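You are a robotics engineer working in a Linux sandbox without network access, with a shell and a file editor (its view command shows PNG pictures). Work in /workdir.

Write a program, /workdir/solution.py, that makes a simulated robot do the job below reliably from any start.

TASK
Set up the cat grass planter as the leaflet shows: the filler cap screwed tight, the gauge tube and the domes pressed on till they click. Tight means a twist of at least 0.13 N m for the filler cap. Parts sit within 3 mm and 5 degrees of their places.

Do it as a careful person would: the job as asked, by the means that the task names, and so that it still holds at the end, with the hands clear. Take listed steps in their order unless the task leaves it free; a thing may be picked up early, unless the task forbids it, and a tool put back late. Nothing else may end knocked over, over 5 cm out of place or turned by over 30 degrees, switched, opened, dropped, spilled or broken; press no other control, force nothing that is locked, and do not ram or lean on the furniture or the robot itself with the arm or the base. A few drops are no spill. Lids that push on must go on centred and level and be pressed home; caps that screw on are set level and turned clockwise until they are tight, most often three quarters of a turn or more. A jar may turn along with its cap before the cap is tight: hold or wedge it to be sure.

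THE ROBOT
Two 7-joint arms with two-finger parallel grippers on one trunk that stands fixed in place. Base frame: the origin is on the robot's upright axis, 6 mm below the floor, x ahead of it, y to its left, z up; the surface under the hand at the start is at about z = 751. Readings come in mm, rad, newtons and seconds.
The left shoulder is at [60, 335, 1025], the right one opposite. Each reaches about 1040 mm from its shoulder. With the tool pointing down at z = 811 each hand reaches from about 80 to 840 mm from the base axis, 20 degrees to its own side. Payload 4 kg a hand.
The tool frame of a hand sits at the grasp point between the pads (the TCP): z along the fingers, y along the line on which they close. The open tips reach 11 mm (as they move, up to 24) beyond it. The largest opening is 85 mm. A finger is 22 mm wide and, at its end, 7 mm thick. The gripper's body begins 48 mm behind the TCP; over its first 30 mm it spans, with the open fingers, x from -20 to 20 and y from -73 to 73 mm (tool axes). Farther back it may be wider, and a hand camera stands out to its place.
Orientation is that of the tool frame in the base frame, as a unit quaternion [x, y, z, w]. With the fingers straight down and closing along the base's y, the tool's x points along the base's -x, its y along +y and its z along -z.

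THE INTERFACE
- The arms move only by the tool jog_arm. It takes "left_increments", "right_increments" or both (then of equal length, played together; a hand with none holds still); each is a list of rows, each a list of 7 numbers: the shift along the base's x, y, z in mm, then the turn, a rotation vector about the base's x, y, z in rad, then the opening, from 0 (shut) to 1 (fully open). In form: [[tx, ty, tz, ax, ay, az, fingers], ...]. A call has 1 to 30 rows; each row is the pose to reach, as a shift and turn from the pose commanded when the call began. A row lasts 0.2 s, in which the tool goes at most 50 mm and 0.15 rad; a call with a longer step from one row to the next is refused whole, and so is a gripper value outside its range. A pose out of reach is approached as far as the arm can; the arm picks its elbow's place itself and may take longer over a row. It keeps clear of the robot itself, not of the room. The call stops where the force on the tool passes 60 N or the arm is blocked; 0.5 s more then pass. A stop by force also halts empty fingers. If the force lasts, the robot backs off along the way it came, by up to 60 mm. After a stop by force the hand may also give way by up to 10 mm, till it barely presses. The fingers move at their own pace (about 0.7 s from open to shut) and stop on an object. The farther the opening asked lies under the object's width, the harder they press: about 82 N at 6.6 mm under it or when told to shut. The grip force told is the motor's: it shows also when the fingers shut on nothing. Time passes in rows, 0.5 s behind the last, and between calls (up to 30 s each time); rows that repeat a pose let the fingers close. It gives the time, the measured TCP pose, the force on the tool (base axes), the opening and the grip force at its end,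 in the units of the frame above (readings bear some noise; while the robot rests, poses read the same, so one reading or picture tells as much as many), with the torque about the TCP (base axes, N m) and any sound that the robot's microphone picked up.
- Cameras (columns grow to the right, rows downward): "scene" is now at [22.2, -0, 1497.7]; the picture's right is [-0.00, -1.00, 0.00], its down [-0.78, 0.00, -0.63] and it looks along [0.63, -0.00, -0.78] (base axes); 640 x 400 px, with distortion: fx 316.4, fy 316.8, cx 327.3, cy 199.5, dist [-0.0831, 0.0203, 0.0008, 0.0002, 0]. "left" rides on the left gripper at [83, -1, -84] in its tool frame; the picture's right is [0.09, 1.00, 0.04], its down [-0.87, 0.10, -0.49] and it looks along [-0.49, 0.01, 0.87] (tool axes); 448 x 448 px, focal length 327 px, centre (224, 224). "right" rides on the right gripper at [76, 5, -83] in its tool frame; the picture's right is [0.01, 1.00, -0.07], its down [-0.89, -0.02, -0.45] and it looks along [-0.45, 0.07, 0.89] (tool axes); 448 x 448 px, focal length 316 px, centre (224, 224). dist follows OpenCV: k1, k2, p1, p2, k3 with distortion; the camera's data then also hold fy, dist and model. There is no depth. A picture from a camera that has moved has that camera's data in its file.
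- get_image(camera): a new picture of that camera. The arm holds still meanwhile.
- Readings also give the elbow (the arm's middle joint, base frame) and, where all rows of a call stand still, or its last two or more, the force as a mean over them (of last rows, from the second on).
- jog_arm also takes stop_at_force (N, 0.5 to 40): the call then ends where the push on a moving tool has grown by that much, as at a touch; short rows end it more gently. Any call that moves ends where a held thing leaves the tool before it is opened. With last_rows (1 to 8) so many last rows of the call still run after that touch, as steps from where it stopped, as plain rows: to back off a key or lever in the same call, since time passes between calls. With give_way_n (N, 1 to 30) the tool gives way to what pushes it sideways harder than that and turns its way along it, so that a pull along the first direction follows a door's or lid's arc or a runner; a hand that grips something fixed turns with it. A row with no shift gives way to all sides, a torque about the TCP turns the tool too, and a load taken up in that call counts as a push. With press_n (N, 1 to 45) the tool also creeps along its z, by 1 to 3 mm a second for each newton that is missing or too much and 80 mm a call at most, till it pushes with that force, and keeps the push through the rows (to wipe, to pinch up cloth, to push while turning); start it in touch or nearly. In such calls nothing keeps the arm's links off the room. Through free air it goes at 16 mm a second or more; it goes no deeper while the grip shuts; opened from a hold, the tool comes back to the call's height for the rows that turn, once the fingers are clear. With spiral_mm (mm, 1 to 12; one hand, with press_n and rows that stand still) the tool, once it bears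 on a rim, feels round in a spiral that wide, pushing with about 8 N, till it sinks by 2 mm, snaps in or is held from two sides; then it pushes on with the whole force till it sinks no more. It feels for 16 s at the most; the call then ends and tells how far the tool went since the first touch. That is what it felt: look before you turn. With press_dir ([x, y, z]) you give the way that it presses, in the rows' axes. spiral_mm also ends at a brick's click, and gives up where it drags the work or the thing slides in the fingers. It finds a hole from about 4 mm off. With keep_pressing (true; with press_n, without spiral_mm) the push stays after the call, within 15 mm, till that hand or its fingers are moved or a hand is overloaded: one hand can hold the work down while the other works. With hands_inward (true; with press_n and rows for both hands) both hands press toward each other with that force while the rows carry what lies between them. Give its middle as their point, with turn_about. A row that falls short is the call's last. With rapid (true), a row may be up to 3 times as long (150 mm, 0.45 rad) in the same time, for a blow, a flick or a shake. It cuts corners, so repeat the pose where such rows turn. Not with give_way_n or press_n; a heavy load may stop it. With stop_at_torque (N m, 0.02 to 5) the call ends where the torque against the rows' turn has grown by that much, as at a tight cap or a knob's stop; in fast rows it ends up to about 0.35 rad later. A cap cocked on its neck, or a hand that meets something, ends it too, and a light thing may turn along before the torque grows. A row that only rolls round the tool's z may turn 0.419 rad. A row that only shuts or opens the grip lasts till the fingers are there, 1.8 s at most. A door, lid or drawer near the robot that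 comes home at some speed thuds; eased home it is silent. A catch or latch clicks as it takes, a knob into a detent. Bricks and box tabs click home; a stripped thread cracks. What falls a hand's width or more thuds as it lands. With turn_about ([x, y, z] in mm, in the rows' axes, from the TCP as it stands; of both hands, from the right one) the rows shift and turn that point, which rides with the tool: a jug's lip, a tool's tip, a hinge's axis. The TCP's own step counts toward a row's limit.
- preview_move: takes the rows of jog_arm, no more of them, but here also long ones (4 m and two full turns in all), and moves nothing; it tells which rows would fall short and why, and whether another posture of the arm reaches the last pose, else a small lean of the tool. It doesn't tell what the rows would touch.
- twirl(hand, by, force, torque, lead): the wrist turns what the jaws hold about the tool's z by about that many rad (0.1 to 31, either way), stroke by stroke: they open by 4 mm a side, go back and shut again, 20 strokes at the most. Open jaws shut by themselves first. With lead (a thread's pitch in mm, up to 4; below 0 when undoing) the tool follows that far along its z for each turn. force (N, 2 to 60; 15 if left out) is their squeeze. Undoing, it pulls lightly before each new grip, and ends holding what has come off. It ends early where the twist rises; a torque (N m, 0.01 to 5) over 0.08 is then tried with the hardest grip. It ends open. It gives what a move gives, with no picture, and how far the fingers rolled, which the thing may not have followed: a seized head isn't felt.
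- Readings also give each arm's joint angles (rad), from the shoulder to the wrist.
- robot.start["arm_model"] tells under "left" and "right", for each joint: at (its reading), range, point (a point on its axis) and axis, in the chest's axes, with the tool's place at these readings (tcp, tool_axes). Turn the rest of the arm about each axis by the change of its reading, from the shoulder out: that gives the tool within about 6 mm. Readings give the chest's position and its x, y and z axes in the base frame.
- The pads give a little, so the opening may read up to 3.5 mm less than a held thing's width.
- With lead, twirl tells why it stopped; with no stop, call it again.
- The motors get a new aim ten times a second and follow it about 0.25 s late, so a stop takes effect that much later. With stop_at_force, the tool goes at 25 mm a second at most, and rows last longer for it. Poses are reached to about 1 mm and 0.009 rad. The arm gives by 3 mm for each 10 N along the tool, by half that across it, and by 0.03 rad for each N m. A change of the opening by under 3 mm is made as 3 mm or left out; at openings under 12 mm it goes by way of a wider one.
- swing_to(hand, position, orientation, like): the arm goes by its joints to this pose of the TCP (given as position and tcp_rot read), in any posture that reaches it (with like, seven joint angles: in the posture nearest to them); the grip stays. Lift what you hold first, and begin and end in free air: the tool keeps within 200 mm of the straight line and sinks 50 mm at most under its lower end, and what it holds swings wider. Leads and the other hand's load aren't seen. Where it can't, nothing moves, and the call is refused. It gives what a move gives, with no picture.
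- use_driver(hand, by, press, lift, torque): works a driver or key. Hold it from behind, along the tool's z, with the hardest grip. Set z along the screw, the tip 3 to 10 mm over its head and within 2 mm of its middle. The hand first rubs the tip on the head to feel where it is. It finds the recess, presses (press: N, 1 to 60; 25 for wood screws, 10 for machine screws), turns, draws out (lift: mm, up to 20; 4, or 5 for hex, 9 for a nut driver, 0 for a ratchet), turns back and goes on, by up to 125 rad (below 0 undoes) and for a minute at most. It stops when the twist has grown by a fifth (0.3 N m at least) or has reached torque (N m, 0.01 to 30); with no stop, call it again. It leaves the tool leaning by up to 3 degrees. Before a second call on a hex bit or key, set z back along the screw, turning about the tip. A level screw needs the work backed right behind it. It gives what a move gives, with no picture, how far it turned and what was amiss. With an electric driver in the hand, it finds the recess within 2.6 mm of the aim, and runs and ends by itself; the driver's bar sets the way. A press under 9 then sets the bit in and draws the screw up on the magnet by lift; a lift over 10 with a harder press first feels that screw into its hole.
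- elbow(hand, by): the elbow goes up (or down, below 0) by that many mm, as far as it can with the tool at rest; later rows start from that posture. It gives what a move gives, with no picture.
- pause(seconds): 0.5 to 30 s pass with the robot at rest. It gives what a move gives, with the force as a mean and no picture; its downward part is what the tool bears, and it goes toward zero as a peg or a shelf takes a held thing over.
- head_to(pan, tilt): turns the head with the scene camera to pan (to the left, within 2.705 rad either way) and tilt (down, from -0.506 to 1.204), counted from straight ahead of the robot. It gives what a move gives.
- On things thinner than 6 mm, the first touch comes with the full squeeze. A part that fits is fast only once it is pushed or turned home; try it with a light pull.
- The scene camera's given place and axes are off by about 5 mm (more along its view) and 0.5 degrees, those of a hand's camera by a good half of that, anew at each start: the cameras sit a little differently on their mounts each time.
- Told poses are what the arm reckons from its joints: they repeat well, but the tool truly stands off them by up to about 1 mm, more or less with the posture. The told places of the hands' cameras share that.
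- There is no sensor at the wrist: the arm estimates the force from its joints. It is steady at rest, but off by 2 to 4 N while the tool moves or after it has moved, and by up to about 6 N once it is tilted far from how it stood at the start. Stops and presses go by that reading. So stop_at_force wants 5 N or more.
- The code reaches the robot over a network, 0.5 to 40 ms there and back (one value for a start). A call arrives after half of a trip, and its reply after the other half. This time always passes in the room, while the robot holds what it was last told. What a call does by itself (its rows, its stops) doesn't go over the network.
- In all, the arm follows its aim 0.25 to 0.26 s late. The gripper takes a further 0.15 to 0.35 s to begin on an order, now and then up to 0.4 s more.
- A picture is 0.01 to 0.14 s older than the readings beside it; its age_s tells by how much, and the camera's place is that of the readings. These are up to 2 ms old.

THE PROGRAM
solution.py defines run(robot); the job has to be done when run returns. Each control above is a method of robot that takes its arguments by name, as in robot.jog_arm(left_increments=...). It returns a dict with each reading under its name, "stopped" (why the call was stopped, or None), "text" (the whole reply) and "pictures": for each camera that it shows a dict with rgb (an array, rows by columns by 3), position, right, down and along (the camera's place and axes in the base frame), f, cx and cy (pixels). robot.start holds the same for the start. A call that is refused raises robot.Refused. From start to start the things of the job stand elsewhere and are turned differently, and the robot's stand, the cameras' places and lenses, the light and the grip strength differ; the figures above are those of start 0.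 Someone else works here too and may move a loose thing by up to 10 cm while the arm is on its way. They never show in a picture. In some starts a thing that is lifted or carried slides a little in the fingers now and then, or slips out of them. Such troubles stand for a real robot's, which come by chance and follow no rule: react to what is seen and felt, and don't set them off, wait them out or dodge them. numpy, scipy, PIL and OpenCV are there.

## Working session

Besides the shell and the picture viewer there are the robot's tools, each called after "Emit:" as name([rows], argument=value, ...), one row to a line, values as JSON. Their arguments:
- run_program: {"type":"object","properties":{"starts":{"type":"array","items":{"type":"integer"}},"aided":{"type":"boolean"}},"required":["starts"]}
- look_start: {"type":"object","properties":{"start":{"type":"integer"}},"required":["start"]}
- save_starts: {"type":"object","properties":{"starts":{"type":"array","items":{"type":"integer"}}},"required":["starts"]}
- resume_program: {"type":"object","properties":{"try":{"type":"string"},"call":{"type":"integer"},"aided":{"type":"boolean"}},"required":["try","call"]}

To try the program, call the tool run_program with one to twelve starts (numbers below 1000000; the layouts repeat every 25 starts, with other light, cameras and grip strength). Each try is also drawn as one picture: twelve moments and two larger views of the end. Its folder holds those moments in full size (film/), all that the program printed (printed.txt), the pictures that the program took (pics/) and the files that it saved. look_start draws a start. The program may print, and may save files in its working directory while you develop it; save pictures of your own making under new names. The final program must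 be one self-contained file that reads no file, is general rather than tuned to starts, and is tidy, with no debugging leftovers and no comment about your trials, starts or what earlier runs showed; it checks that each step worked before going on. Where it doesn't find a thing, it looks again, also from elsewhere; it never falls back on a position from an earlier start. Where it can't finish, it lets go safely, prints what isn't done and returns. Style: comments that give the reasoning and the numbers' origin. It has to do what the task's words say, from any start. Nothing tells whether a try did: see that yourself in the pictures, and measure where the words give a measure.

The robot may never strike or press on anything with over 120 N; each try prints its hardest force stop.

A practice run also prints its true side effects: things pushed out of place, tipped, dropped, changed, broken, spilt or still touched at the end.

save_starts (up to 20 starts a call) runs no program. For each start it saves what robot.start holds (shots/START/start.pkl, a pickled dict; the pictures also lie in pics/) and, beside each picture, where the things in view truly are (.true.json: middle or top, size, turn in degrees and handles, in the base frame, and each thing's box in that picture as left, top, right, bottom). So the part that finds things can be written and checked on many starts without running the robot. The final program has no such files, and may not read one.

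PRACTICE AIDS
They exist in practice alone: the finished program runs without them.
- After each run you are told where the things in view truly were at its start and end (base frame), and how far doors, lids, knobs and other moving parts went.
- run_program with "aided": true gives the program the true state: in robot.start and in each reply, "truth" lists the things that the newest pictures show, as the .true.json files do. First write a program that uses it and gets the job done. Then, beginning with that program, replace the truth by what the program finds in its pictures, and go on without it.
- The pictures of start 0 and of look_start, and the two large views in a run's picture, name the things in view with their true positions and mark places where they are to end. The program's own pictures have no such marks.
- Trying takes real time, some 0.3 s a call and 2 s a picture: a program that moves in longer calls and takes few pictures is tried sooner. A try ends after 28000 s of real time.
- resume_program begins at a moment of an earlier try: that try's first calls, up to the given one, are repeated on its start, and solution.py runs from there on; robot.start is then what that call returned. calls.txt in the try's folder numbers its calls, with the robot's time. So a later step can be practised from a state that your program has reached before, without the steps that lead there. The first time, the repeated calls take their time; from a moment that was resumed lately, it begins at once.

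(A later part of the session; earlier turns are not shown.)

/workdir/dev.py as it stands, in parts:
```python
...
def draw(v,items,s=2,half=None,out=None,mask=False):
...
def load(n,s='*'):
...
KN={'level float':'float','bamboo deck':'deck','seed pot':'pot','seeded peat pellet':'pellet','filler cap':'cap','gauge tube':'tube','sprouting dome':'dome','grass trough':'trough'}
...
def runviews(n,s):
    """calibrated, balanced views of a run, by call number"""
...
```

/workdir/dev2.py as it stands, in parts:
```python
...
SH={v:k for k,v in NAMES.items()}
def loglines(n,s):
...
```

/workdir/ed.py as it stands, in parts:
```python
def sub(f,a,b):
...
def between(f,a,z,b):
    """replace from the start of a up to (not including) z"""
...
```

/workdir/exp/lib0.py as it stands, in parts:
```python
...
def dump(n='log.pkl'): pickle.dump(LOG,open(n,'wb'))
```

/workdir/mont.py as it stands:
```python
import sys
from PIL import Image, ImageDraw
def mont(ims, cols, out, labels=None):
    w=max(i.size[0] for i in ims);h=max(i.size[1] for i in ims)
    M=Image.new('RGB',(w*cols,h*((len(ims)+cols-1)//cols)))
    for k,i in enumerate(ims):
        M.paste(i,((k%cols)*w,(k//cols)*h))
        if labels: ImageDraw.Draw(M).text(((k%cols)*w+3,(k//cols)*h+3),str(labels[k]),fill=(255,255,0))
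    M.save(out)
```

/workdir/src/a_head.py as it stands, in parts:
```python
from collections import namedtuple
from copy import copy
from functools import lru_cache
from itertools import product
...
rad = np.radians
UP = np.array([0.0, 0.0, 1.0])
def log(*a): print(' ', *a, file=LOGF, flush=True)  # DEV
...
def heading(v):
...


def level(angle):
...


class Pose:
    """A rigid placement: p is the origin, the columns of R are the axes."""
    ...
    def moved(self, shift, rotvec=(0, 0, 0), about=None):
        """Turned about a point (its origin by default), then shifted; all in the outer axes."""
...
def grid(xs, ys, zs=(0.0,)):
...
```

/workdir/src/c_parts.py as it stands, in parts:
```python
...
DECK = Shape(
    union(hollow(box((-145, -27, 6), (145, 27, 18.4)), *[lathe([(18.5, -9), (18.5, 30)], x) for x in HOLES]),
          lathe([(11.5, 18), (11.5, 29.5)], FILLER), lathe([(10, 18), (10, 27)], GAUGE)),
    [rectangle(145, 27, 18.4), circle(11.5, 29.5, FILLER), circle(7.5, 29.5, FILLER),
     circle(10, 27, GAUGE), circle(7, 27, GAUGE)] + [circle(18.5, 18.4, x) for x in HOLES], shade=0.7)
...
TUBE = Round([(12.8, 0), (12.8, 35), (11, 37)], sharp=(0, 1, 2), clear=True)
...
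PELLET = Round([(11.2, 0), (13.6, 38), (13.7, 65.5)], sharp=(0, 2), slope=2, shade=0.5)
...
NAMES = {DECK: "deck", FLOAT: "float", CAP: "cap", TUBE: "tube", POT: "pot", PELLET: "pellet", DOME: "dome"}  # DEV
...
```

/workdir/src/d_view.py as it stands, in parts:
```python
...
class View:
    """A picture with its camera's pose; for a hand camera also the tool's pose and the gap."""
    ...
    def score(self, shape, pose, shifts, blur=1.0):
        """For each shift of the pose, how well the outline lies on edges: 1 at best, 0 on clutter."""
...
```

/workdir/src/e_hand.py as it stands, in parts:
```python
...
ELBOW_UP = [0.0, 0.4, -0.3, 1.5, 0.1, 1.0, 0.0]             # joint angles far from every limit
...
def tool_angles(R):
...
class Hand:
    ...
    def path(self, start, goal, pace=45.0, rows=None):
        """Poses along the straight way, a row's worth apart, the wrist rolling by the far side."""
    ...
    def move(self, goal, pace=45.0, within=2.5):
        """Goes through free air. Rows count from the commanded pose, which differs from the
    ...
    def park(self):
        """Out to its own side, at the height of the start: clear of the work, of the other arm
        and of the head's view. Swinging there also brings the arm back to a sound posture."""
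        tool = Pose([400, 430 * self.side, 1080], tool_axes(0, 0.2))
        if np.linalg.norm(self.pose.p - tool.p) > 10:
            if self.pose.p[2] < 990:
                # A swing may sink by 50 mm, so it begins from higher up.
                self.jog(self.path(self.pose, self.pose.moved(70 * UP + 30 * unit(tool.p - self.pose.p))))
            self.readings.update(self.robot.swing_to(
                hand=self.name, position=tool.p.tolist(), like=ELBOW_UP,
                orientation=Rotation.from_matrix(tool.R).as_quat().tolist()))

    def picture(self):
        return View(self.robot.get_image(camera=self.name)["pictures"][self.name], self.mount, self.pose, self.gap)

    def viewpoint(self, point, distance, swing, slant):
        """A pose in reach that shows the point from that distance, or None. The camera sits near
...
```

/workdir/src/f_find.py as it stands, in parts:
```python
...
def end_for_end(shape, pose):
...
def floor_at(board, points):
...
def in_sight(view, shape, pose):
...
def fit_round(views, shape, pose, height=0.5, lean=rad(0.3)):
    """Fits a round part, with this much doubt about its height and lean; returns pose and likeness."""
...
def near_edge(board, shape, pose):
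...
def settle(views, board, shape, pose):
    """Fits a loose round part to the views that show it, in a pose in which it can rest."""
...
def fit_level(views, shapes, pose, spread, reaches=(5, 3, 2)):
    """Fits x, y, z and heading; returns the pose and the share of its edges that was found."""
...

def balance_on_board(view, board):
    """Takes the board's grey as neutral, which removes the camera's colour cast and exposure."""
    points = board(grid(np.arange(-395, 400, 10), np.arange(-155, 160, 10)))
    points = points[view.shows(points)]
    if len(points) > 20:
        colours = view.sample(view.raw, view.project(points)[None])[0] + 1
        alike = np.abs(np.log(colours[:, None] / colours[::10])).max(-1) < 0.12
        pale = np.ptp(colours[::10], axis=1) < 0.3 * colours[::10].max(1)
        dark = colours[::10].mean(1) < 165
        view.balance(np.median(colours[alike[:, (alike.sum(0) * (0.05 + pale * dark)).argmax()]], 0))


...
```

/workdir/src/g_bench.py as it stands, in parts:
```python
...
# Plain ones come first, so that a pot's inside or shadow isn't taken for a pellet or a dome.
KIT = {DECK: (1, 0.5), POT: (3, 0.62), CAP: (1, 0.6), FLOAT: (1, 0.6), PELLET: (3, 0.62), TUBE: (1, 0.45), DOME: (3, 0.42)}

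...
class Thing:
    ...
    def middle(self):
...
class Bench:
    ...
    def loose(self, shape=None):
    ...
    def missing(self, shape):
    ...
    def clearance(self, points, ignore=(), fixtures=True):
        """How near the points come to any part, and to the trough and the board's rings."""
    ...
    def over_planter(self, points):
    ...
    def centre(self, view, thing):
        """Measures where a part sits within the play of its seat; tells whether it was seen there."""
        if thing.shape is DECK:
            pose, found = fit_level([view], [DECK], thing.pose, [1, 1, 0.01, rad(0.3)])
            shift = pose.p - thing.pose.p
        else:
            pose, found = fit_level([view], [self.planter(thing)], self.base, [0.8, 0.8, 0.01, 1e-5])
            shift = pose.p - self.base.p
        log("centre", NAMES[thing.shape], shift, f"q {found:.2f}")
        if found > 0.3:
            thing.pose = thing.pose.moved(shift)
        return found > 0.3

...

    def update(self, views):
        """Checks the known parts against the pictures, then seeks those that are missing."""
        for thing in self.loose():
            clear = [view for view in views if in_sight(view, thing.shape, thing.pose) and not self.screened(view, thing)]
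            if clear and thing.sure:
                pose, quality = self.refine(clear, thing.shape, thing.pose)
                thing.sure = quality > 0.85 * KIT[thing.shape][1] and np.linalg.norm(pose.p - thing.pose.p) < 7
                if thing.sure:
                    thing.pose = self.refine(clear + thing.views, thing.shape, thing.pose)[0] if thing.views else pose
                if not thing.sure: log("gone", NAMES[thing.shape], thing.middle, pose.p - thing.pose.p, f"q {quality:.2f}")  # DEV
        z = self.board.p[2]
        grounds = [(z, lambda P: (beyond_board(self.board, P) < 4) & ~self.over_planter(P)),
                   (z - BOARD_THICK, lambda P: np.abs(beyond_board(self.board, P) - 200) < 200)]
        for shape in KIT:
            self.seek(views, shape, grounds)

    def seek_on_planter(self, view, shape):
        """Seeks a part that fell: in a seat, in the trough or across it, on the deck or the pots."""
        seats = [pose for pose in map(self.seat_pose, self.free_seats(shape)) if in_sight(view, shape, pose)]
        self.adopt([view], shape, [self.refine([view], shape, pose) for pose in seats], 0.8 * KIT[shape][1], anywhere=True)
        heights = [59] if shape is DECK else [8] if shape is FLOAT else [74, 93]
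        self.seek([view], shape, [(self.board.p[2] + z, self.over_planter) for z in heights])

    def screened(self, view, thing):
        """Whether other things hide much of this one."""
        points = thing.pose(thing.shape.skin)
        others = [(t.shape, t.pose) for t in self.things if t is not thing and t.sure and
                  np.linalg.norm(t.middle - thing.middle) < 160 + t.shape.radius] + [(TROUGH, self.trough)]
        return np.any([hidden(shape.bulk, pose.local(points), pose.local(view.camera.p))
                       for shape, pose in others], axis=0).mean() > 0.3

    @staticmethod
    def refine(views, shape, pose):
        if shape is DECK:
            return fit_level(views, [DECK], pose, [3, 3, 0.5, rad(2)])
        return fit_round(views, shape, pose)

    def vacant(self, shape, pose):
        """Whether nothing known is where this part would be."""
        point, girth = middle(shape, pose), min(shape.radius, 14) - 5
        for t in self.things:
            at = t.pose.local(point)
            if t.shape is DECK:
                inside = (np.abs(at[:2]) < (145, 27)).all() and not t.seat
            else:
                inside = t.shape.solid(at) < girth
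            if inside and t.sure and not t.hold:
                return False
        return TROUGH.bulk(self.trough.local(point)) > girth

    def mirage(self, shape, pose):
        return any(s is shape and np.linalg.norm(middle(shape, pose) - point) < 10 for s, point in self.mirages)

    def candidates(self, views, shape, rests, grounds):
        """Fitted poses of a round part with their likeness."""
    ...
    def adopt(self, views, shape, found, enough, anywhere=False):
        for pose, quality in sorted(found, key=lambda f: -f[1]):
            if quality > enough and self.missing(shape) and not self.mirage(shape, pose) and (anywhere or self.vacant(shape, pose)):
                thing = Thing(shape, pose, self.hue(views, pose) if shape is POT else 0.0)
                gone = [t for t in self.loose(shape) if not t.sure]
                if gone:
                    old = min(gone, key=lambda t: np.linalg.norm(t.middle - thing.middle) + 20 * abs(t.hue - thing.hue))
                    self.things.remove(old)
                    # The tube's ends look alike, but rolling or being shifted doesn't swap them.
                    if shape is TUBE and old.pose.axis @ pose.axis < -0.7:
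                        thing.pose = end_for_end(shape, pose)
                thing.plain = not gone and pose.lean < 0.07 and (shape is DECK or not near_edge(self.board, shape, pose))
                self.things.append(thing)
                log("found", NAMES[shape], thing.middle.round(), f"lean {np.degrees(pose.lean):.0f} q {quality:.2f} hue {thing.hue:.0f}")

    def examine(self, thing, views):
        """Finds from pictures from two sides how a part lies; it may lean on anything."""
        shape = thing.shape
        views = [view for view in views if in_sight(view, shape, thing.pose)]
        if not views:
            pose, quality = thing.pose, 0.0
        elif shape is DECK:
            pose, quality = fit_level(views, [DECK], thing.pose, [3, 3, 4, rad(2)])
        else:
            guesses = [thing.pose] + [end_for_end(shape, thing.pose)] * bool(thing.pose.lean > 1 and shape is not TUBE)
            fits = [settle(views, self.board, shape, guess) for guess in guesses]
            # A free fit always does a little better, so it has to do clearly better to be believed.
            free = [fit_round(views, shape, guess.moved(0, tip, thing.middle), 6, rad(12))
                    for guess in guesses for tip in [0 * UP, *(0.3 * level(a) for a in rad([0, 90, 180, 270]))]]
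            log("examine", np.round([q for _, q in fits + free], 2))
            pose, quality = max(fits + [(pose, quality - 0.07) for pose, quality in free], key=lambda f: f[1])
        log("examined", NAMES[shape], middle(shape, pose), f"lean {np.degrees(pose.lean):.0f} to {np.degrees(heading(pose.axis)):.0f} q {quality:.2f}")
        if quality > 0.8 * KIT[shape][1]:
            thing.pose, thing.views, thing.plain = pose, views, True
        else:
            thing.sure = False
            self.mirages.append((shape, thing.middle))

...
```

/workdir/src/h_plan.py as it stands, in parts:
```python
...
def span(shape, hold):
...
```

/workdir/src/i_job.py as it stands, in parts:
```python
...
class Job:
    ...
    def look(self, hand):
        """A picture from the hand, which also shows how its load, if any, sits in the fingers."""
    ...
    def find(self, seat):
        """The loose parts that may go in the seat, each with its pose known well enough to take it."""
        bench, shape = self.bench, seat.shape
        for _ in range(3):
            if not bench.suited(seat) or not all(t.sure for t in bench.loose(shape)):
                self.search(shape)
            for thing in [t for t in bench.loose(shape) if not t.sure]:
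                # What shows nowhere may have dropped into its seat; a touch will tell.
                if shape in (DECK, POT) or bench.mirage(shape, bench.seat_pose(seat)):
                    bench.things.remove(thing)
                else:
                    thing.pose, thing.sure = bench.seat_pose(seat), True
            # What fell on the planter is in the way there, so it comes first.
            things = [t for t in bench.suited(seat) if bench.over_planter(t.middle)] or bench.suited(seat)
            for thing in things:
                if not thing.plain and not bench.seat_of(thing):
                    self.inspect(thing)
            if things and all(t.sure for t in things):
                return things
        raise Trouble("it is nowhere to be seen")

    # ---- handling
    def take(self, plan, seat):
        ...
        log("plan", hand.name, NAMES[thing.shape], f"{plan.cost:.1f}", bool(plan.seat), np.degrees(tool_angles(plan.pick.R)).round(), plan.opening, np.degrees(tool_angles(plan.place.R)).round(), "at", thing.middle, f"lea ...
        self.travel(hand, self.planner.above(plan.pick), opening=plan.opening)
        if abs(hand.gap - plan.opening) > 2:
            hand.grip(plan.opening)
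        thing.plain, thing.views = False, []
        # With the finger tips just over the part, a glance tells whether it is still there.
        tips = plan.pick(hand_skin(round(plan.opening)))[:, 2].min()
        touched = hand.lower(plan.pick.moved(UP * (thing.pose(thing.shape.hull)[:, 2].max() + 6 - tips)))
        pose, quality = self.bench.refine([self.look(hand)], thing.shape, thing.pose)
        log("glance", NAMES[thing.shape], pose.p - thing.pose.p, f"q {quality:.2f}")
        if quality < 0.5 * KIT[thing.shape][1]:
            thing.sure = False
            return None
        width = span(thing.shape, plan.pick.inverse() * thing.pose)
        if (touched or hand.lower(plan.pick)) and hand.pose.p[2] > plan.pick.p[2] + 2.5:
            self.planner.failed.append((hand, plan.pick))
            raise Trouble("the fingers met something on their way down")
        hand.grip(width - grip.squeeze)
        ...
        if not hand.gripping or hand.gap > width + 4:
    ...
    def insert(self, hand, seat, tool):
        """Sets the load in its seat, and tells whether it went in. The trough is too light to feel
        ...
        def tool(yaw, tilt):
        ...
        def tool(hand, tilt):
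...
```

```bash
cd /workdir && cat ed.py build.sh devtail.py dev2.py && ls && ls runs | tail -20
```

```text
def sub(f,a,b):
    f='/workdir/src/'+f; s=open(f).read(); assert s.count(a)==1,(f,s.count(a),a); open(f,'w').write(s.replace(a,b))
def between(f,a,z,b):
    """replace from the start of a up to (not including) z"""
    f='/workdir/src/'+f; s=open(f).read(); assert s.count(a)==1,(f,s.count(a),a); i=s.index(a); j=s.index(z,i+len(a)) if z else len(s); open(f,'w').write(s[:i]+b+s[j:])
#!/bin/bash
cd /workdir; cat src/*.py $1 devtail.py > solution.py; python3 -m py_compile solution.py && wc -l solution.py


import pickle, traceback, time
np.set_printoptions(suppress=True, precision=2, linewidth=200)
class Recorder:
    def __init__(s, robot):
        s.robot, s.start, s.Refused = robot, robot.start, robot.Refused
        s.f = open('rec.pkl', 'wb'); pickle.dump(('start', {}, dict(robot.start)), s.f); s.n = 0
    def __getattr__(s, name):
        def call(**k):
            try:
                r = getattr(s.robot, name)(**k)
            except s.Refused as e:
                pickle.dump((name, k, str(e)), s.f); s.f.flush(); s.n += 1; raise
            pickle.dump((name, k, dict(r)), s.f); s.f.flush(); s.n += 1
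            return r
        return call
_run = run
def run(robot):
    global log
    rec = Recorder(robot); f = open('log.txt', 'w')
    def log(*a): print(f'[{rec.n}]', *a, file=f, flush=True)
    _run(rec)
from dev import *
SH={v:k for k,v in NAMES.items()}
def loglines(n,s):
    L=[]
    for l in open(glob.glob(f'/workdir/runs/{int(n):03d}_start{s}/log.txt')[0]):
        m=re.match(r'\[(\d+)\] (.*)',l)
        if m: L.append((int(m[1]),re.sub(' +',' ',m[2])))
    return L
def true_bench(v,T,C):
    """bench with seated things from the truth at the view's call"""
    B=Bench(T); seen={}
    for nm,k,r in C[:v.call+1]:
        for t in ([] if isinstance(r,str) else r.get('truth') or []):
            if KN.get(t['name']) in('trough','deck'): seen[KN[t['name']]]=t
    def P(t,z): return Pose([*t['centre'][:2],T.p[2]+z],turn(UP*rad(t['yaw'])))
    B.trough=P(seen['trough'],0); d=seen['deck']
    if abs(d['centre'][2]-T.p[2]-70)<4 and np.linalg.norm(np.subtract(d['centre'][:2],B.trough.p[:2]))<20:
        th=Thing(DECK,P(d,56)); th.seat=STEPS[1]; B.things.append(th)
    for nm,k,r in C[:v.call+1][::-1]:
        for t in ([] if isinstance(r,str) else r.get('truth') or []):
            sh=SH.get(KN.get(t['name']))
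            if sh is None or sh is DECK: continue
            for seat in B.free_seats(sh):
                if np.linalg.norm(middle(sh,B.seat_pose(seat))-t['centre'])<7:
                    th=Thing(sh,B.seat_pose(seat).moved(-UP*6*(sh is CAP and t['centre'][2]-T.p[2]<86))); th.seat=seat; B.things.append(th)
    return B
__pycache__
bak
build.sh
cal.pkl
dev.py
dev2.py
devtail.py
ed.py
exp
hist.py
holds.py
holds2.py
ins.py
mont.py
moved.py
pics
runs
shots
slides.py
solution.py
src
start0
t1.py
t10.py
t11.py
t12.py
t13.py
t14.py
t15.py
t16.py
t17.py
t2.py
t3.py
t4.py
t5.py
t6.py
t7.py
t8.py
t9.py
tl.py
tr.py
vu.py
018_start203
018_start204
018_start205
019_start205
020_start205
021_start200
022_start200
022_start203
022_start204
022_start205
022_start211
022_start214
023_start200
023_start204
023_start205
023_start211
023_start214
023_start217
023_start220
023_start223
```

```bash
cd /workdir && cat dev.py holds2.py && grep -h glance runs/023_*/log.txt | sed 's/^\[[0-9]*\] //' | awk '{print}' | sort -k2,2 -s | tr -s ' ' | paste - - - | head -70
```

```text
import glob,pickle
exec(''.join(open(f).read() for f in sorted(glob.glob('/workdir/src/*.py'))))
from mont import *
np.set_printoptions(suppress=True,precision=2,linewidth=200)
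def mkview(d,mount=None):
    h=d['cam']
    if h=='scene': return View(d)
    return View(d,mount,Pose(d[h+'_p'],Rotation.from_quat(d[h+'_q']).as_matrix()),d[h+'_gap'])
def draw(v,items,s=2,half=None,out=None,mask=False):
    im=cv2.resize(v.raw.clip(0,255).astype(np.uint8),None,fx=s,fy=s,interpolation=cv2.INTER_CUBIC)
    if mask:
        cs,_=cv2.findContours(cv2.resize(v.covered,None,fx=s,fy=s),cv2.RETR_LIST,cv2.CHAIN_APPROX_NONE); cv2.drawContours(im,cs,-1,(255,0,255),1)
    c=None
    for sh,po in items:
        _,uv,_=v.outline(sh,po)
        for u in uv: cv2.circle(im,tuple(np.round(((u+.5)*s-.5)*16).astype(int)),12,(0,255,255),-1,cv2.LINE_AA,4)
        if c is None and len(uv): c=(uv.min(0)+uv.max(0))/2*s
    im=Image.fromarray(im)
    if half and c is not None: im=im.crop((int(c[0]-half*s),int(c[1]-half*s),int(c[0]+half*s),int(c[1]+half*s)))
    if out: im=im.resize((out,out),Image.LANCZOS)
    return im
def load(n,s='*'):
    f=open(glob.glob(f'/workdir/runs/{int(n):03d}_start{s}/rec.pkl')[0],'rb'); out=[]
    try:
        while 1: out.append(pickle.load(f))
    except (EOFError,pickle.UnpicklingError): return out
def views(C):
    R={};out=[]
    for i,(n,k,r) in enumerate(C):
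        if isinstance(r,str): continue
        if n!='get_image': R.update(r); continue
        h=k['camera']; d=r['pictures'][h]
        v=View(d) if h=='scene' else View(d,None,Pose(R[h+'_position'],Rotation.from_quat(R[h+'_tcp_rot']).as_matrix()),R[h+'_finger_gap'])
        v.cam,v.truth,v.call,v.orig=h,r.get('truth'),i,d['rgb']; out.append(v)
    return out

SURV=[(13,20)]+[(14,s) for s in (100,103,106,109,112,114,117,123)]
KN={'level float':'float','bamboo deck':'deck','seed pot':'pot','seeded peat pellet':'pellet','filler cap':'cap','gauge tube':'tube','sprouting dome':'dome','grass trough':'trough'}
def alltruth(V):
    out=[]
    for v in V:
        for t in v.truth or []:
            if t['name'] in KN and not any(o['name']==t['name'] and np.linalg.norm(np.subtract(o['centre'],t['centre']))<10 for o in out): out.append(dict(t,kind=KN[t['name']]))
    return out
def survey_views(n,s):
    CAL=pickle.load(open('/workdir/cal.pkl','rb')); V=views(load(n,s))[1:]
    for v in V:
        p,R,mp,mR=CAL[s,v.cam]; T=Pose(p,R); v.camera=v.told*Pose(mp,mR)
        P=T(np.stack([*np.meshgrid(np.arange(-390,391,20.),np.arange(-150,151,20.),[0])],-1).reshape(-1,3)); P=P[v.shows(P)]
        c=v.sample(v.raw,v.project(P)[None])[0]
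        g=np.median(c,0); g=np.median(c[np.abs(c/g-1).max(1)<.25],0); v.balance(g); v.grey=g
    return V,T
M0={'left':Pose([-0.84,-0.88,2.71],turn(rad([-0.29,0.4,-0.1]))),'right':Pose([-1.89,2.38,4.83],turn(rad([-0.16,0.1,0.07])))}
T0=Pose([659.7,31.9,759],turn(UP*rad(-92.1)))
def oldviews(n):
    V=[]
    for d in pickle.load(open(f'/workdir/runs/{n:03d}_start0/log.pkl','rb')):
        v=mkview(d,M0.get(d['cam'])); v.tag,v.cam,v.truth=d['tag'],d['cam'],d['truth']
        P=T0(grid(np.arange(-390,391,10.),np.arange(-150,151,10.))); P=P[v.shows(P)]
        if len(P)>20:
            c=v.sample(v.raw,v.project(P)[None])[0]; c=c[np.ptp(c,axis=1)<.25*c.max(1)]
            if len(c): v.balance(np.median(c,0))
        V.append(v)
    return V
def vivid(v,k=2.5):
    import copy; w=copy.copy(v); g=v.rgb.mean(-1,keepdims=True); w.raw=(g+(v.rgb-g)*k)*1.2; return w
import re
def runviews(n,s):
    """calibrated, balanced views of a run, by call number"""
    d=glob.glob(f'/workdir/runs/{int(n):03d}_start{s}')[0]; M={}
    for l in open(d+'/log.txt'):
        if 'calibrated' in l:
            a=[np.array(x.split(),float) for x in re.findall(r'\[([^\]]*)\]',l)[1:4]]; M[l.split()[2]]=Pose(a[0],turn(rad(a[1]))); tp=a[2]
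    C=load(n,s); V=views(C); t=[t for v in V for t in v.truth or [] if t['name']=='grass trough']
    T=Pose(tp,turn(UP*rad(t[0]['yaw'] if t else -90)))
    for v in V:
        if v.cam!='scene': v.camera=v.told*M[v.cam]; balance_on_board(v,T)
    return {v.call:v for v in V},T,C
def true_pose(v,kind,near):
    t=min([t for t in v.truth if KN.get(t['name'])==kind],key=lambda t:np.linalg.norm(np.subtract(t['centre'],near)))
    return Pose(np.array(t['centre'])-UP*t['size'][2]/2,turn(UP*rad(t['yaw']))),t
# wide hold fits that won, with the truth: python3 holds2.py N [starts]
from dev2 import *
import sys
n=int(sys.argv[1]); ims=[];lab=[]
for d in sorted(glob.glob(f'runs/{n:03d}_start*')):
    s=d.split('start')[1]
    if sys.argv[2:] and s not in sys.argv[2:]: continue
    L=loglines(n,s); V=None
    for j,(i,x) in enumerate(L):
        if x.startswith('plan'): kind=x.split()[2]; h=x.split()[1]
        if x.startswith('grip'): g=i
        if x.startswith('hold') and L[j-1][1].startswith('hold') and L[j-1][0]==i and float(x.split()[-1])>float(L[j-1][1].split()[-1])+.17:
            if V is None: V,T,C=runviews(n,s)
            def loc(i):
                while C[i][0]=='get_image': i-=1
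                r=C[i][2]; H=Pose(r[h+'_position'],Rotation.from_quat(r[h+'_tcp_rot']).as_matrix()); t=min([t for t in r['truth'] if KN.get(t['name'])==kind],key=lambda t:np.linalg.norm(H.p-t['centre'])); return H.local(t['centre']),t['tilt']
            try: a,b=loc(g),loc(i); tr=((b[0]-a[0]).round(1),a[1],b[1])
            except Exception: tr=()
            print(s,i,kind,L[j-1][1],'|',x,'| true',*tr)
            if i in V: ims.append(draw(V[i],[],s=1).crop((74,110,374,410))); lab.append(f'{s} {i}')
mont(ims[:12],6,'pics/a.png',lab)
glance cap [ 0.27 -0.4 -0.1 ] q 0.88	glance cap [-0.08 -0.1 -0.1 ] q 0.94	glance cap [0.37 0.01 0.06] q 0.73
glance cap [-0.08 -0.08 -0.08] q 0.93	glance cap [-0.1 -0.35 -0.08] q 0.85	glance cap [ 0.2 -0.26 -0.1 ] q 0.81
glance cap [ 0.32 0.35 -0.1 ] q 0.87	glance cap [ 0.33 -0.23 -0.04] q 0.84	glance cap [ 0.05 0.15 -0.17] q 0.94
glance deck [-0.25 -0.39 0.1 ] q 0.97	glance deck [ 0. -0.55 0.04] q 0.86	glance deck [0.59 0.36 0.03] q 0.20
glance deck [-0.78 -0.79 0.04] q 0.90	glance deck [-0.12 -0.13 0.16] q 0.93	glance deck [ 0.36 -0.02 0.11] q 0.94
glance deck [-0.06 -0.24 0.04] q 0.07	glance deck [ 0.01 -0.17 0.16] q 0.93	glance deck [-0.19 -0.35 -0.35] q 0.87
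glance deck [-0.47 -0.12 0.07] q 0.92	glance deck [ 0.12 -0.13 0.16] q 0.97	glance deck [-0.01 0.35 0.01] q 0.08
glance deck [0.09 0.11 0.03] q 0.96	glance deck [0.06 0.21 0.14] q 0.92	glance dome [ 0.65 -0.62 0.05] q 0.63
glance dome [-0.48 -0.12 0.06] q 0.73	glance dome [ 1.1 -0.06 0.11] q 0.76	glance dome [ 0.51 -0.84 0.01] q 0.54
glance dome [-0.13 0.11 0. ] q 0.00	glance dome [-0.36 -0.25 0.04] q 0.60	glance dome [ 0.5 -0.28 -0.02] q 0.70
glance dome [-0.13 0.12 0.11] q 0.65	glance dome [-0.17 -0.39 0.03] q 0.64	glance dome [ 0.3 -0.5 0.09] q 0.67
glance dome [-0.57 -0.34 -0.03] q 0.63	glance dome [ 0.38 -0.17 -0.01] q 0.69	glance dome [ 0.52 -0.16 -0.03] q 0.70
glance dome [-0.02 0.21 0.11] q 0.65	glance dome [ 0.08 0.54 -0.06] q 0.61	glance dome [ 0.16 -0.22 -0.05] q 0.61
glance dome [-0.37 -0.02 -0.11] q 0.65	glance dome [ 0.69 -1.5 0.07] q 0.85	glance dome [ 0.28 0.11 -0. ] q 0.77
glance dome [ 0.79 0.12 -0.1 ] q 0.59	glance dome [ 0.4 0.26 -0.06] q 0.62	glance dome [0.41 0.51 0. ] q 0.90
glance dome [ 0.06 0.11 -0.02] q 0.67	glance dome [-0.16 -0.19 0.06] q 0.65	glance dome [-0.23 -0.23 -0.07] q 0.59
glance dome [0.84 1.05 0.01] q 0.73	glance dome [-0.64 -0.56 0.04] q 0.71	glance float [ 0.35 0.01 -0.02] q 0.80
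glance float [-0.33 -0.35 -0.01] q 0.82	glance float [ 0.05 -0.31 0.02] q 0.74	glance float [ 0.47 0.1 -0.03] q 0.72
glance float [ 0.27 -0.48 -0.01] q 0.75	glance float [ 0.07 -1.64 -0.05] q 0.69	glance float [0.1 0.07 0.04] q 0.84
glance float [-0.35 -0.17 -0.05] q 0.83	glance pellet [ 0.21 -0.18 0.2 ] q 0.83	glance pellet [-0.08 0.16 0.2 ] q 0.88
glance pellet [-0.03 0.11 0.25] q 0.87	glance pellet [-0.05 -0.23 0.1 ] q 0.88	glance pellet [ 0.03 -0.21 0.1 ] q 0.92
glance pellet [ 0.15 -0.26 0.08] q 0.97	glance pellet [0.33 0.25 0.11] q 0.95	glance pellet [ 0.32 -0.15 0.12] q 0.95
glance pellet [-0.24 -0.45 0.14] q 0.85	glance pellet [ 0.33 -0.18 0.15] q 0.87	glance pellet [-0.16 0.32 0.13] q 0.86
glance pellet [ 0.15 -0.22 0.14] q 0.91	glance pellet [ 0.14 -0.54 -0.01] q 0.85	glance pellet [-0. 0.01 0.02] q 0.84
glance pellet [0.3 0.04 0.05] q 0.87	glance pellet [ 0.05 -0.01 0.09] q 0.91	glance pellet [ 0.04 -0.07 0.09] q 0.80
glance pellet [-0.03 -0.09 0.15] q 0.80	glance pellet [ 0.02 -0.22 -0.01] q 0.87	glance pellet [ 0.3 -0.21 0.13] q 0.90
glance pellet [ 0.24 -0.23 0.11] q 0.86	glance pellet [ 0.31 -0.11 0.1 ] q 0.85	glance pot [0.1 0.14 0.19] q 0.93
glance pot [ 0.53 -0.19 -0.2 ] q 0.69	glance pot [-0.01 0.14 -0.13] q 0.90	glance pot [ 0.69 -0.35 -0.03] q 0.85
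glance pot [ 0.44 -0.06 -0.09] q 0.74	glance pot [ 0.17 -0.25 0.12] q 0.92	glance pot [-0.24 -0.52 0.13] q 0.93
glance pot [ 0.05 -0.07 0.09] q 0.83	glance pot [-0.32 -0.39 -0.04] q 0.93	glance pot [ 0.03 -0.1 -0.3 ] q 0.86
glance pot [ 0.31 -0.1 0.14] q 0.75	glance pot [-0.07 -0.19 0.08] q 0.86	glance pot [ 0.47 -0.61 -0.14] q 0.86
glance pot [ 0.29 0.18 -0.33] q 0.81	glance pot [ 0.45 0.24 -0.3 ] q 0.86	glance pot [-0.04 -0.14 0.01] q 0.87
glance pot [-0.07 0.3 -0.07] q 0.86	glance pot [-0.3 0.38 0.06] q 0.82	glance pot [ 0.5 0.13 -0.19] q 0.94
glance pot [ 0.25 0.01 -0.31] q 0.80	glance pot [ 0.4 -0.3 -0.1] q 0.75	glance pot [ 0.32 -0.12 -0.14] q 0.80
glance tube [0.18 1.34 0.04] q 0.68	glance tube [1.2 0.12 0.05] q 0.39	glance tube [-0.29 -0.24 0.02] q 0.73
glance tube [-0.06 0.67 0.39] q 0.74	glance tube [-0.49 -0.05 -0.02] q 0.66	glance tube [ 0.39 0.35 -0.14] q 0.70
glance tube [ 0.07 0.1 -0.01] q 0.72	glance tube [-0.13 2.09 0.21] q 0.61	glance tube [ 0.21 1.52 -0.01] q 0.74
glance tube [-1.43 0.32 0.17] q 0.90	glance tube [-1.09 0.04 0.28] q 0.77	glance tube [-0.48 -0.5 -0.05] q 0.65
glance tube [-0.86 -0.28 -0.01] q 0.73	glance tube [-0.39 0.87 -0.01] q 0.64	glance tube [-1.43 -0.4 -0.13] q 0.66
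glance tube [-1.68 0.34 0.07] q 0.44	glance tube [ 0.11 -0.2 0.05] q 0.72	glance tube [ 0.4 0.34 -0.16] q 0.82
glance tube [0.2 0.48 0.04] q 0.66	glance tube [ 0.6 0.12 -0.03] q 0.66	glance tube [ 0.05 -0.75 -0.07] q 0.65
glance tube [ 2.5 -1.25 -0.06] q 0.55		
```

```bash
cd /workdir && cat > /tmp/e1.py <<'EOF'
import sys; sys.path.insert(0,'/workdir')
from ed import *
sub('g_bench.py','KIT = {DECK: (1, 0.5),','KIT = {DECK: (1, 0.55),')
between('g_bench.py','''    def update(self, views):''','''        z = self.board.p[2]
        grounds''','''    def verify(self, views, thing):
        """Sees whether a loose part is still there, and where exactly. A middling likeness,
        as in the hand's shadow, changes nothing; an empty place has next to none."""
        shape, enough = thing.shape, KIT[thing.shape][1]
        pose, quality = refind(views, shape, thing.pose)
        thing.sure = quality > 0.6 * enough
        if quality < 0.85 * enough or np.linalg.norm(pose.p - thing.pose.p) > 4: log("doubt" if thing.sure else "gone", NAMES[thing.shape], thing.middle, pose.p - thing.pose.p, f"q {quality:.2f}")  # DEV
        if quality > 0.85 * enough:
            if np.linalg.norm(pose.p - thing.pose.p) > 5:
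                thing.views = []
            thing.pose = refine(views + thing.views, shape, pose)[0] if thing.views else pose

    def update(self, views):
        """Checks the known parts against the pictures, then seeks those that are missing."""
        for thing in self.loose():
            clear = [view for view in views if in_sight(view, thing.shape, thing.pose) and not self.screened(view, thing)]
            if clear and thing.sure:
                self.verify(clear, thing)
''')
between('g_bench.py','''    @staticmethod
    def refine(views''','''    def vacant''','')
sub('g_bench.py','[self.refine([view], shape, pose) for pose in seats]','[refine([view], shape, pose) for pose in seats]')
sub('f_find.py','''def balance_on_board(''','''def refine(views, shape, pose):
    if shape is DECK:
        return fit_level(views, [DECK], pose, [3, 3, 0.5, rad(2)])
    return fit_round(views, shape, pose)


def refind(views, shape, pose):
    """Fits a part where it was, unless it has clearly rolled or been nudged a little way from there."""
    shifts = grid(*[np.arange(-15, 16, 1.5)] * 2)
    shift = shifts[sum(view.score(shape, pose, shifts) for view in views).argmax()]
    stayed = refine(views, shape, pose)
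    rolled = refine(views, shape, pose.moved(shift)) if np.linalg.norm(shift) > 2.5 else stayed
    return rolled if rolled[1] > max(stayed[1] + 0.15, 0.45) else stayed


def balance_on_board(''')
between('g_bench.py','''    def examine(self, thing, views):''','''    @staticmethod
    def hue''','''    def propped(self, thing, pose):
        """Whether the part could rest in this pose, against something else."""
        hull = pose(thing.shape.hull)
        held_up = self.clearance(hull, [thing]) < 4 or near_edge(self.board, thing.shape, pose)
        return held_up and (hull[:, 2] > floor_at(self.board, hull) - 4).mean() > 0.95

    def examine(self, thing, views):
        """Finds from pictures from two sides how a part lies; it may lean on anything."""
        shape, enough = thing.shape, KIT[thing.shape][1]
        views = [view for view in views if in_sight(view, shape, thing.pose)]
        pose, quality = refind(views, shape, thing.pose) if views else (thing.pose, 0.0)
        if views and shape is DECK:
            pose, quality = fit_level(views, [DECK], pose, [3, 3, 4, rad(2)])
        elif views:
            start = pose if np.linalg.norm(pose.p - thing.pose.p) > 4 else thing.pose
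            guesses = [start] + [end_for_end(shape, start)] * bool(start.lean > 1 and shape is not TUBE)
            fits = [settle(views, self.board, shape, guess) for guess in guesses]
            free = [fit_round(views, shape, guess.moved(0, tip, middle(shape, guess)), 6, rad(12))
                    for guess in guesses for tip in [0 * UP, *(0.3 * level(a) for a in rad([0, 90, 180, 270]))]]
            log("examine", np.round([q for _, q in fits + free], 2), [int(self.propped(thing, p)) for p, _ in free])
            # A free fit always does a little better, so it has to do clearly better to be believed.
            fits += [(pose, quality - 0.07) for pose, quality in free if self.propped(thing, pose)]
            pose, quality = max(fits, key=lambda f: f[1])
        log("examined", NAMES[shape], middle(shape, pose), f"lean {np.degrees(pose.lean):.0f} to {np.degrees(heading(pose.axis)):.0f} q {quality:.2f}")
        thing.sure = quality > 0.8 * enough
        if thing.sure:
            thing.pose, thing.views, thing.plain = pose, views, True
        else:
            self.mirages.append((shape, thing.middle))

''')
sub('g_bench.py','''    def mirage(self, shape, pose):
        return any(s is shape and np.linalg.norm(middle(shape, pose) - point) < 10 for s, point in self.mirages)
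''','''    def mirage(self, shape, pose):
        """How often a closer look or a touch failed to find such a part there."""
        return sum(s is shape and np.linalg.norm(middle(shape, pose) - point) < 10 for s, point in self.mirages)
''')
sub('g_bench.py','''            if quality > enough and self.missing(shape) and not self.mirage(shape, pose) and (anywhere or self.vacant(shape, pose)):''',
'''            believed = quality > enough + 0.1 * self.mirage(shape, pose)
            if believed and self.missing(shape) and (anywhere or self.vacant(shape, pose)):''')
sub('i_job.py','''            if things and all(t.sure for t in things):
                return things
''','''            if things and all(t.sure for t in things):
                return things
        bench.mirages = [(s, point) for s, point in bench.mirages if bench.over_planter(point)]
''')
between('i_job.py','''        pose, quality = self.bench.refine([self.look(hand)]''','''        width = span(''','''        pose, quality = refind([self.look(hand)], thing.shape, thing.pose)
        log("glance", NAMES[thing.shape], pose.p - thing.pose.p, f"q {quality:.2f}")
        thing.sure = quality > 0.6 * KIT[thing.shape][1]
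        if not thing.sure or np.linalg.norm(middle(thing.shape, pose) - thing.middle) > 3.5:
            thing.pose = pose
            return None
''')
between('e_hand.py','''            self.readings.update(self.robot.swing_to(''','''    def picture''','''            try:
                self.readings.update(self.robot.swing_to(
                    hand=self.name, position=tool.p.tolist(), like=ELBOW_UP,
                    orientation=Rotation.from_matrix(tool.R).as_quat().tolist()))
            except self.robot.Refused:
                self.move(tool, within=8)

''')
sub('g_bench.py','''        if found > 0.3:
            thing.pose = thing.pose.moved(shift)
        return found > 0.3''','''        if found > 0.3:
            thing.pose = thing.pose.moved(shift)
        return found > 0.25''')
sub('a_head.py','from copy import copy\n','')
EOF
python3 /tmp/e1.py && grep -n "copy(" src/*.py; ./build.sh
cat > t18.py <<'EOF'
# dataset of in-hand views with true hold (position of the middle + tilt)
from dev2 import *
import sys
out=[]
for n in map(int,sys.argv[1:]):
  for d in sorted(glob.glob(f'runs/{n:03d}_start*')):
    s=d.split('start')[1]; L=loglines(n,s); V,T,C=runviews(n,s)
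    for j,(i,x) in enumerate(L):
        if x.startswith('plan'): kind=x.split()[2]; h=x.split()[1]
        if x.startswith('grip'): g=i
        if x.startswith('hold') and L[j-1][1].startswith('hold') and L[j-1][0]==i and i in V:
            def loc(i):
                while C[i][0]=='get_image' or isinstance(C[i][2],str): i-=1
                r=C[i][2]; H=Pose(r[h+'_position'],Rotation.from_quat(r[h+'_tcp_rot']).as_matrix()); t=min([t for t in r['truth'] if KN.get(t['name'])==kind],key=lambda t:np.linalg.norm(H.p-t['centre'])); return H,t
            try: out.append((n,s,i,kind,V[i],loc(g),loc(i)))
            except Exception as e: print(s,i,e)
print(out[3][5][1]); print(len(out))
for o in out: o[4].fields={}
pickle.dump([(n,s,i,k,v.__dict__|{'told':None,'camera':(v.camera.p,v.camera.R),'tool':(v.tool.p,v.tool.R)},(a[0].p,a[0].R,a[1]),(b[0].p,b[0].R,b[1])) for n,s,i,k,v,a,b in out],open('/tmp/holds.pkl','wb'))
EOF
python3 t18.py 23
```

```text
1794 solution.pybash:  4469 Killed                     python3 t18.py 23
```

```bash
cd /workdir && free -g | head -2; nproc; cat > t18.py <<'EOF'
# dataset of in-hand views with true hold: python3 t18.py N S -> /tmp/holds_N_S.pkl
from dev2 import *
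import sys
out=[]; n=int(sys.argv[1]); s=sys.argv[2]
L=loglines(n,s); V,T,C=runviews(n,s)
for j,(i,x) in enumerate(L):
    if x.startswith('plan'): kind=x.split()[2]; h=x.split()[1]
    if x.startswith('grip'): g=i
    if x.startswith('hold') and L[j-1][1].startswith('hold') and L[j-1][0]==i and i in V:
        def loc(i):
            while C[i][0]=='get_image' or isinstance(C[i][2],str): i-=1
            r=C[i][2]; H=Pose(r[h+'_position'],Rotation.from_quat(r[h+'_tcp_rot']).as_matrix()); t=min([t for t in r['truth'] if KN.get(t['name'])==kind],key=lambda t:np.linalg.norm(H.p-t['centre'])); return (H.p,H.R,t,r[h+'_finger_gap'])
        v=V[i]
        try: out.append(dict(n=n,s=s,i=i,kind=kind,pic=C[i][2]['pictures'][h],cam=(v.camera.p,v.camera.R),board=(T.p,T.R),a=loc(g),b=loc(i),log=(L[j-1][1],x)))
        except Exception as e: print(s,i,e)
pickle.dump(out,open(f'/tmp/holds_{n}_{s}.pkl','wb')); print(len(out))
EOF
for s in 200 204 205 211 214 217 220 223; do python3 t18.py 23 $s; done; python3 -c "
import pickle; d=pickle.load(open('/tmp/holds_23_223.pkl','rb'))
for o in d:
    if o['kind'] in('tube',): print(o['a'][2]); print(o['b'][2])
" | head -4
```

```text
               total        used        free      shared  buff/cache   available
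Mem:               3           0           3           0           0           3
2
6
4
17
16
15
18
18
17
{'name': 'gauge tube', 'centre': [661.0, -302.0, 763.0], 'size': [26.0, 26.0, 37.0], 'yaw': 42.0, 'tilt': 90, 'foot_top_z': [747.0, 778.0]}
{'name': 'gauge tube', 'centre': [540.0, 78.0, 777.0], 'size': [26.0, 26.0, 37.0], 'yaw': -88.0, 'tilt': 90, 'foot_top_z': [761.0, 792.0]}
{'name': 'gauge tube', 'centre': [542.0, 80.0, 763.0], 'size': [26.0, 26.0, 37.0], 'yaw': -88.0, 'tilt': 90, 'foot_top_z': [747.0, 778.0]}
{'name': 'gauge tube', 'centre': [540.0, 78.0, 777.0], 'size': [26.0, 26.0, 37.0], 'yaw': -29.0, 'tilt': 70, 'foot_top_z': [756.0, 797.0]}
```

```bash
cd /workdir && cat > hd.py <<'EOF'
from dev2 import *
def holdset(kind=None):
    D=[]
    for f in sorted(glob.glob('/tmp/holds_*_*.pkl')):
        for o in pickle.load(open(f,'rb')):
            if kind not in(None,o['kind']): continue
            Ha,Hb=Pose(*o['a'][:2]),Pose(*o['b'][:2])
            v=View(o['pic'],None,Hb,o['b'][3]); v.camera=Pose(*o['cam']); balance_on_board(v,Pose(*o['board']))
            o.update(v=v,Ha=Ha,Hb=Hb,ta=o['a'][2],tb=o['b'][2],sh=SH[o['kind']]); yield o
EOF
cat > t19.py <<'EOF'
from hd import *
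ims=[];lab=[]
for o in holdset('pellet'):
    p=Pose(np.array(o['tb']['centre'])-UP*o['tb']['size'][2]/2)
    print(o['s'],o['i'],o['tb']['size'],o['tb']['tilt'],o['b'][3],np.degrees(tool_angles(o['Hb'].R)[1]).round(),o['log'])
    if len(ims)<8 and o['i']%2: ims.append(draw(o['v'],[(PELLET,p)],s=3,half=75)); lab.append(f"{o['s']} {o['i']}")
mont(ims,4,'pics/a.png',lab)
EOF
python3 t19.py
```

```text
205 240 [28.0, 28.0, 67.0] 1 25.5 20.0 ('hold [-0. 0.1] -0.2 q 0.54', 'hold [-0.87 -0.04] 7.8 q 0.59')
205 254 [28.0, 28.0, 67.0] 1 26.0 30.0 ('hold [0.01 0.42] -0.1 q 0.64', 'hold [ 1.83 -1.01] 0.3 q 0.66')
205 270 [28.0, 28.0, 67.0] 0 26.0 30.0 ('hold [0.03 0.33] -0.1 q 0.69', 'hold [-0.36 0.86] 0.1 q 0.69')
211 266 [28.0, 28.0, 67.0] 0 25.1 30.0 ('hold [0.01 0.33] -0.0 q 0.69', 'hold [ 1.68 -1.31] 3.1 q 0.41')
211 280 [28.0, 28.0, 67.0] 0 25.1 30.0 ('hold [0.37 0.05] 0.0 q 0.75', 'hold [ 1.07 -0.66] -0.3 q 0.67')
211 294 [28.0, 28.0, 67.0] 0 24.8 20.0 ('hold [-0.04 0.29] 0.1 q 0.60', 'hold [-3.32 3.53] 1.5 q 0.79')
214 219 [28.0, 28.0, 67.0] 1 23.7 20.0 ('hold [-0.54 -0.06] -0.4 q 0.40', 'hold [-4.19 6.13] -0.2 q 0.57')
214 235 [28.0, 28.0, 67.0] 2 23.9 30.0 ('hold [-0.1 0.32] -0.0 q 0.57', 'hold [ 0.86 -0.2 ] -0.5 q 0.55')
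214 249 [28.0, 28.0, 67.0] 0 23.9 30.0 ('hold [-0.98 0.04] -0.2 q 0.57', 'hold [-2.99 2.72] 0.5 q 0.73')
217 281 [28.0, 28.0, 67.0] 1 24.8 20.0 ('hold [0.43 0.48] -0.2 q 0.31', 'hold [-2.5 3.52] 0.6 q 0.34')
217 297 [28.0, 28.0, 67.0] 1 24.8 30.0 ('hold [-0.08 0.24] -0.1 q 0.57', 'hold [ 2.66 -1.67] -1.8 q 0.49')
217 311 [28.0, 28.0, 67.0] 0 24.5 30.0 ('hold [-0.26 0.26] -0.1 q 0.65', 'hold [ 2.51 -1.95] 0.0 q 0.45')
220 282 [28.0, 28.0, 67.0] 0 24.5 20.0 ('hold [0.09 0.21] -0.2 q 0.43', 'hold [-1.58 1.14] 5.5 q 0.49')
220 296 [28.0, 28.0, 67.0] 1 24.8 10.0 ('hold [0.31 0.66] -0.3 q 0.29', 'hold [-4.41 5.57] 1.8 q 0.69')
220 329 [28.0, 28.0, 67.0] 0 24.8 10.0 ('hold [-0.2 0.45] -0.5 q 0.38', 'hold [-4.37 4.57] 1.6 q 0.54')
220 331 [28.0, 28.0, 67.0] 5 24.8 15.0 ('hold [-0.16 0.29] -0.1 q 0.46', 'hold [-1.1 1.36] 0.3 q 0.50')
223 232 [28.0, 28.0, 67.0] 1 25.7 19.0 ('hold [-0.56 0.01] -0.1 q 0.68', 'hold [-3.29 2.59] 1.1 q 0.80')
223 248 [28.0, 28.0, 67.0] 0 25.7 20.0 ('hold [0.17 0.46] 0.1 q 0.66', 'hold [-2.57 3.22] 1.4 q 0.80')
223 262 [28.0, 28.0, 67.0] 1 25.7 10.0 ('hold [-0.34 0.2 ] -0.3 q 0.58', 'hold [-4.13 3.99] 1.6 q 0.82')
```

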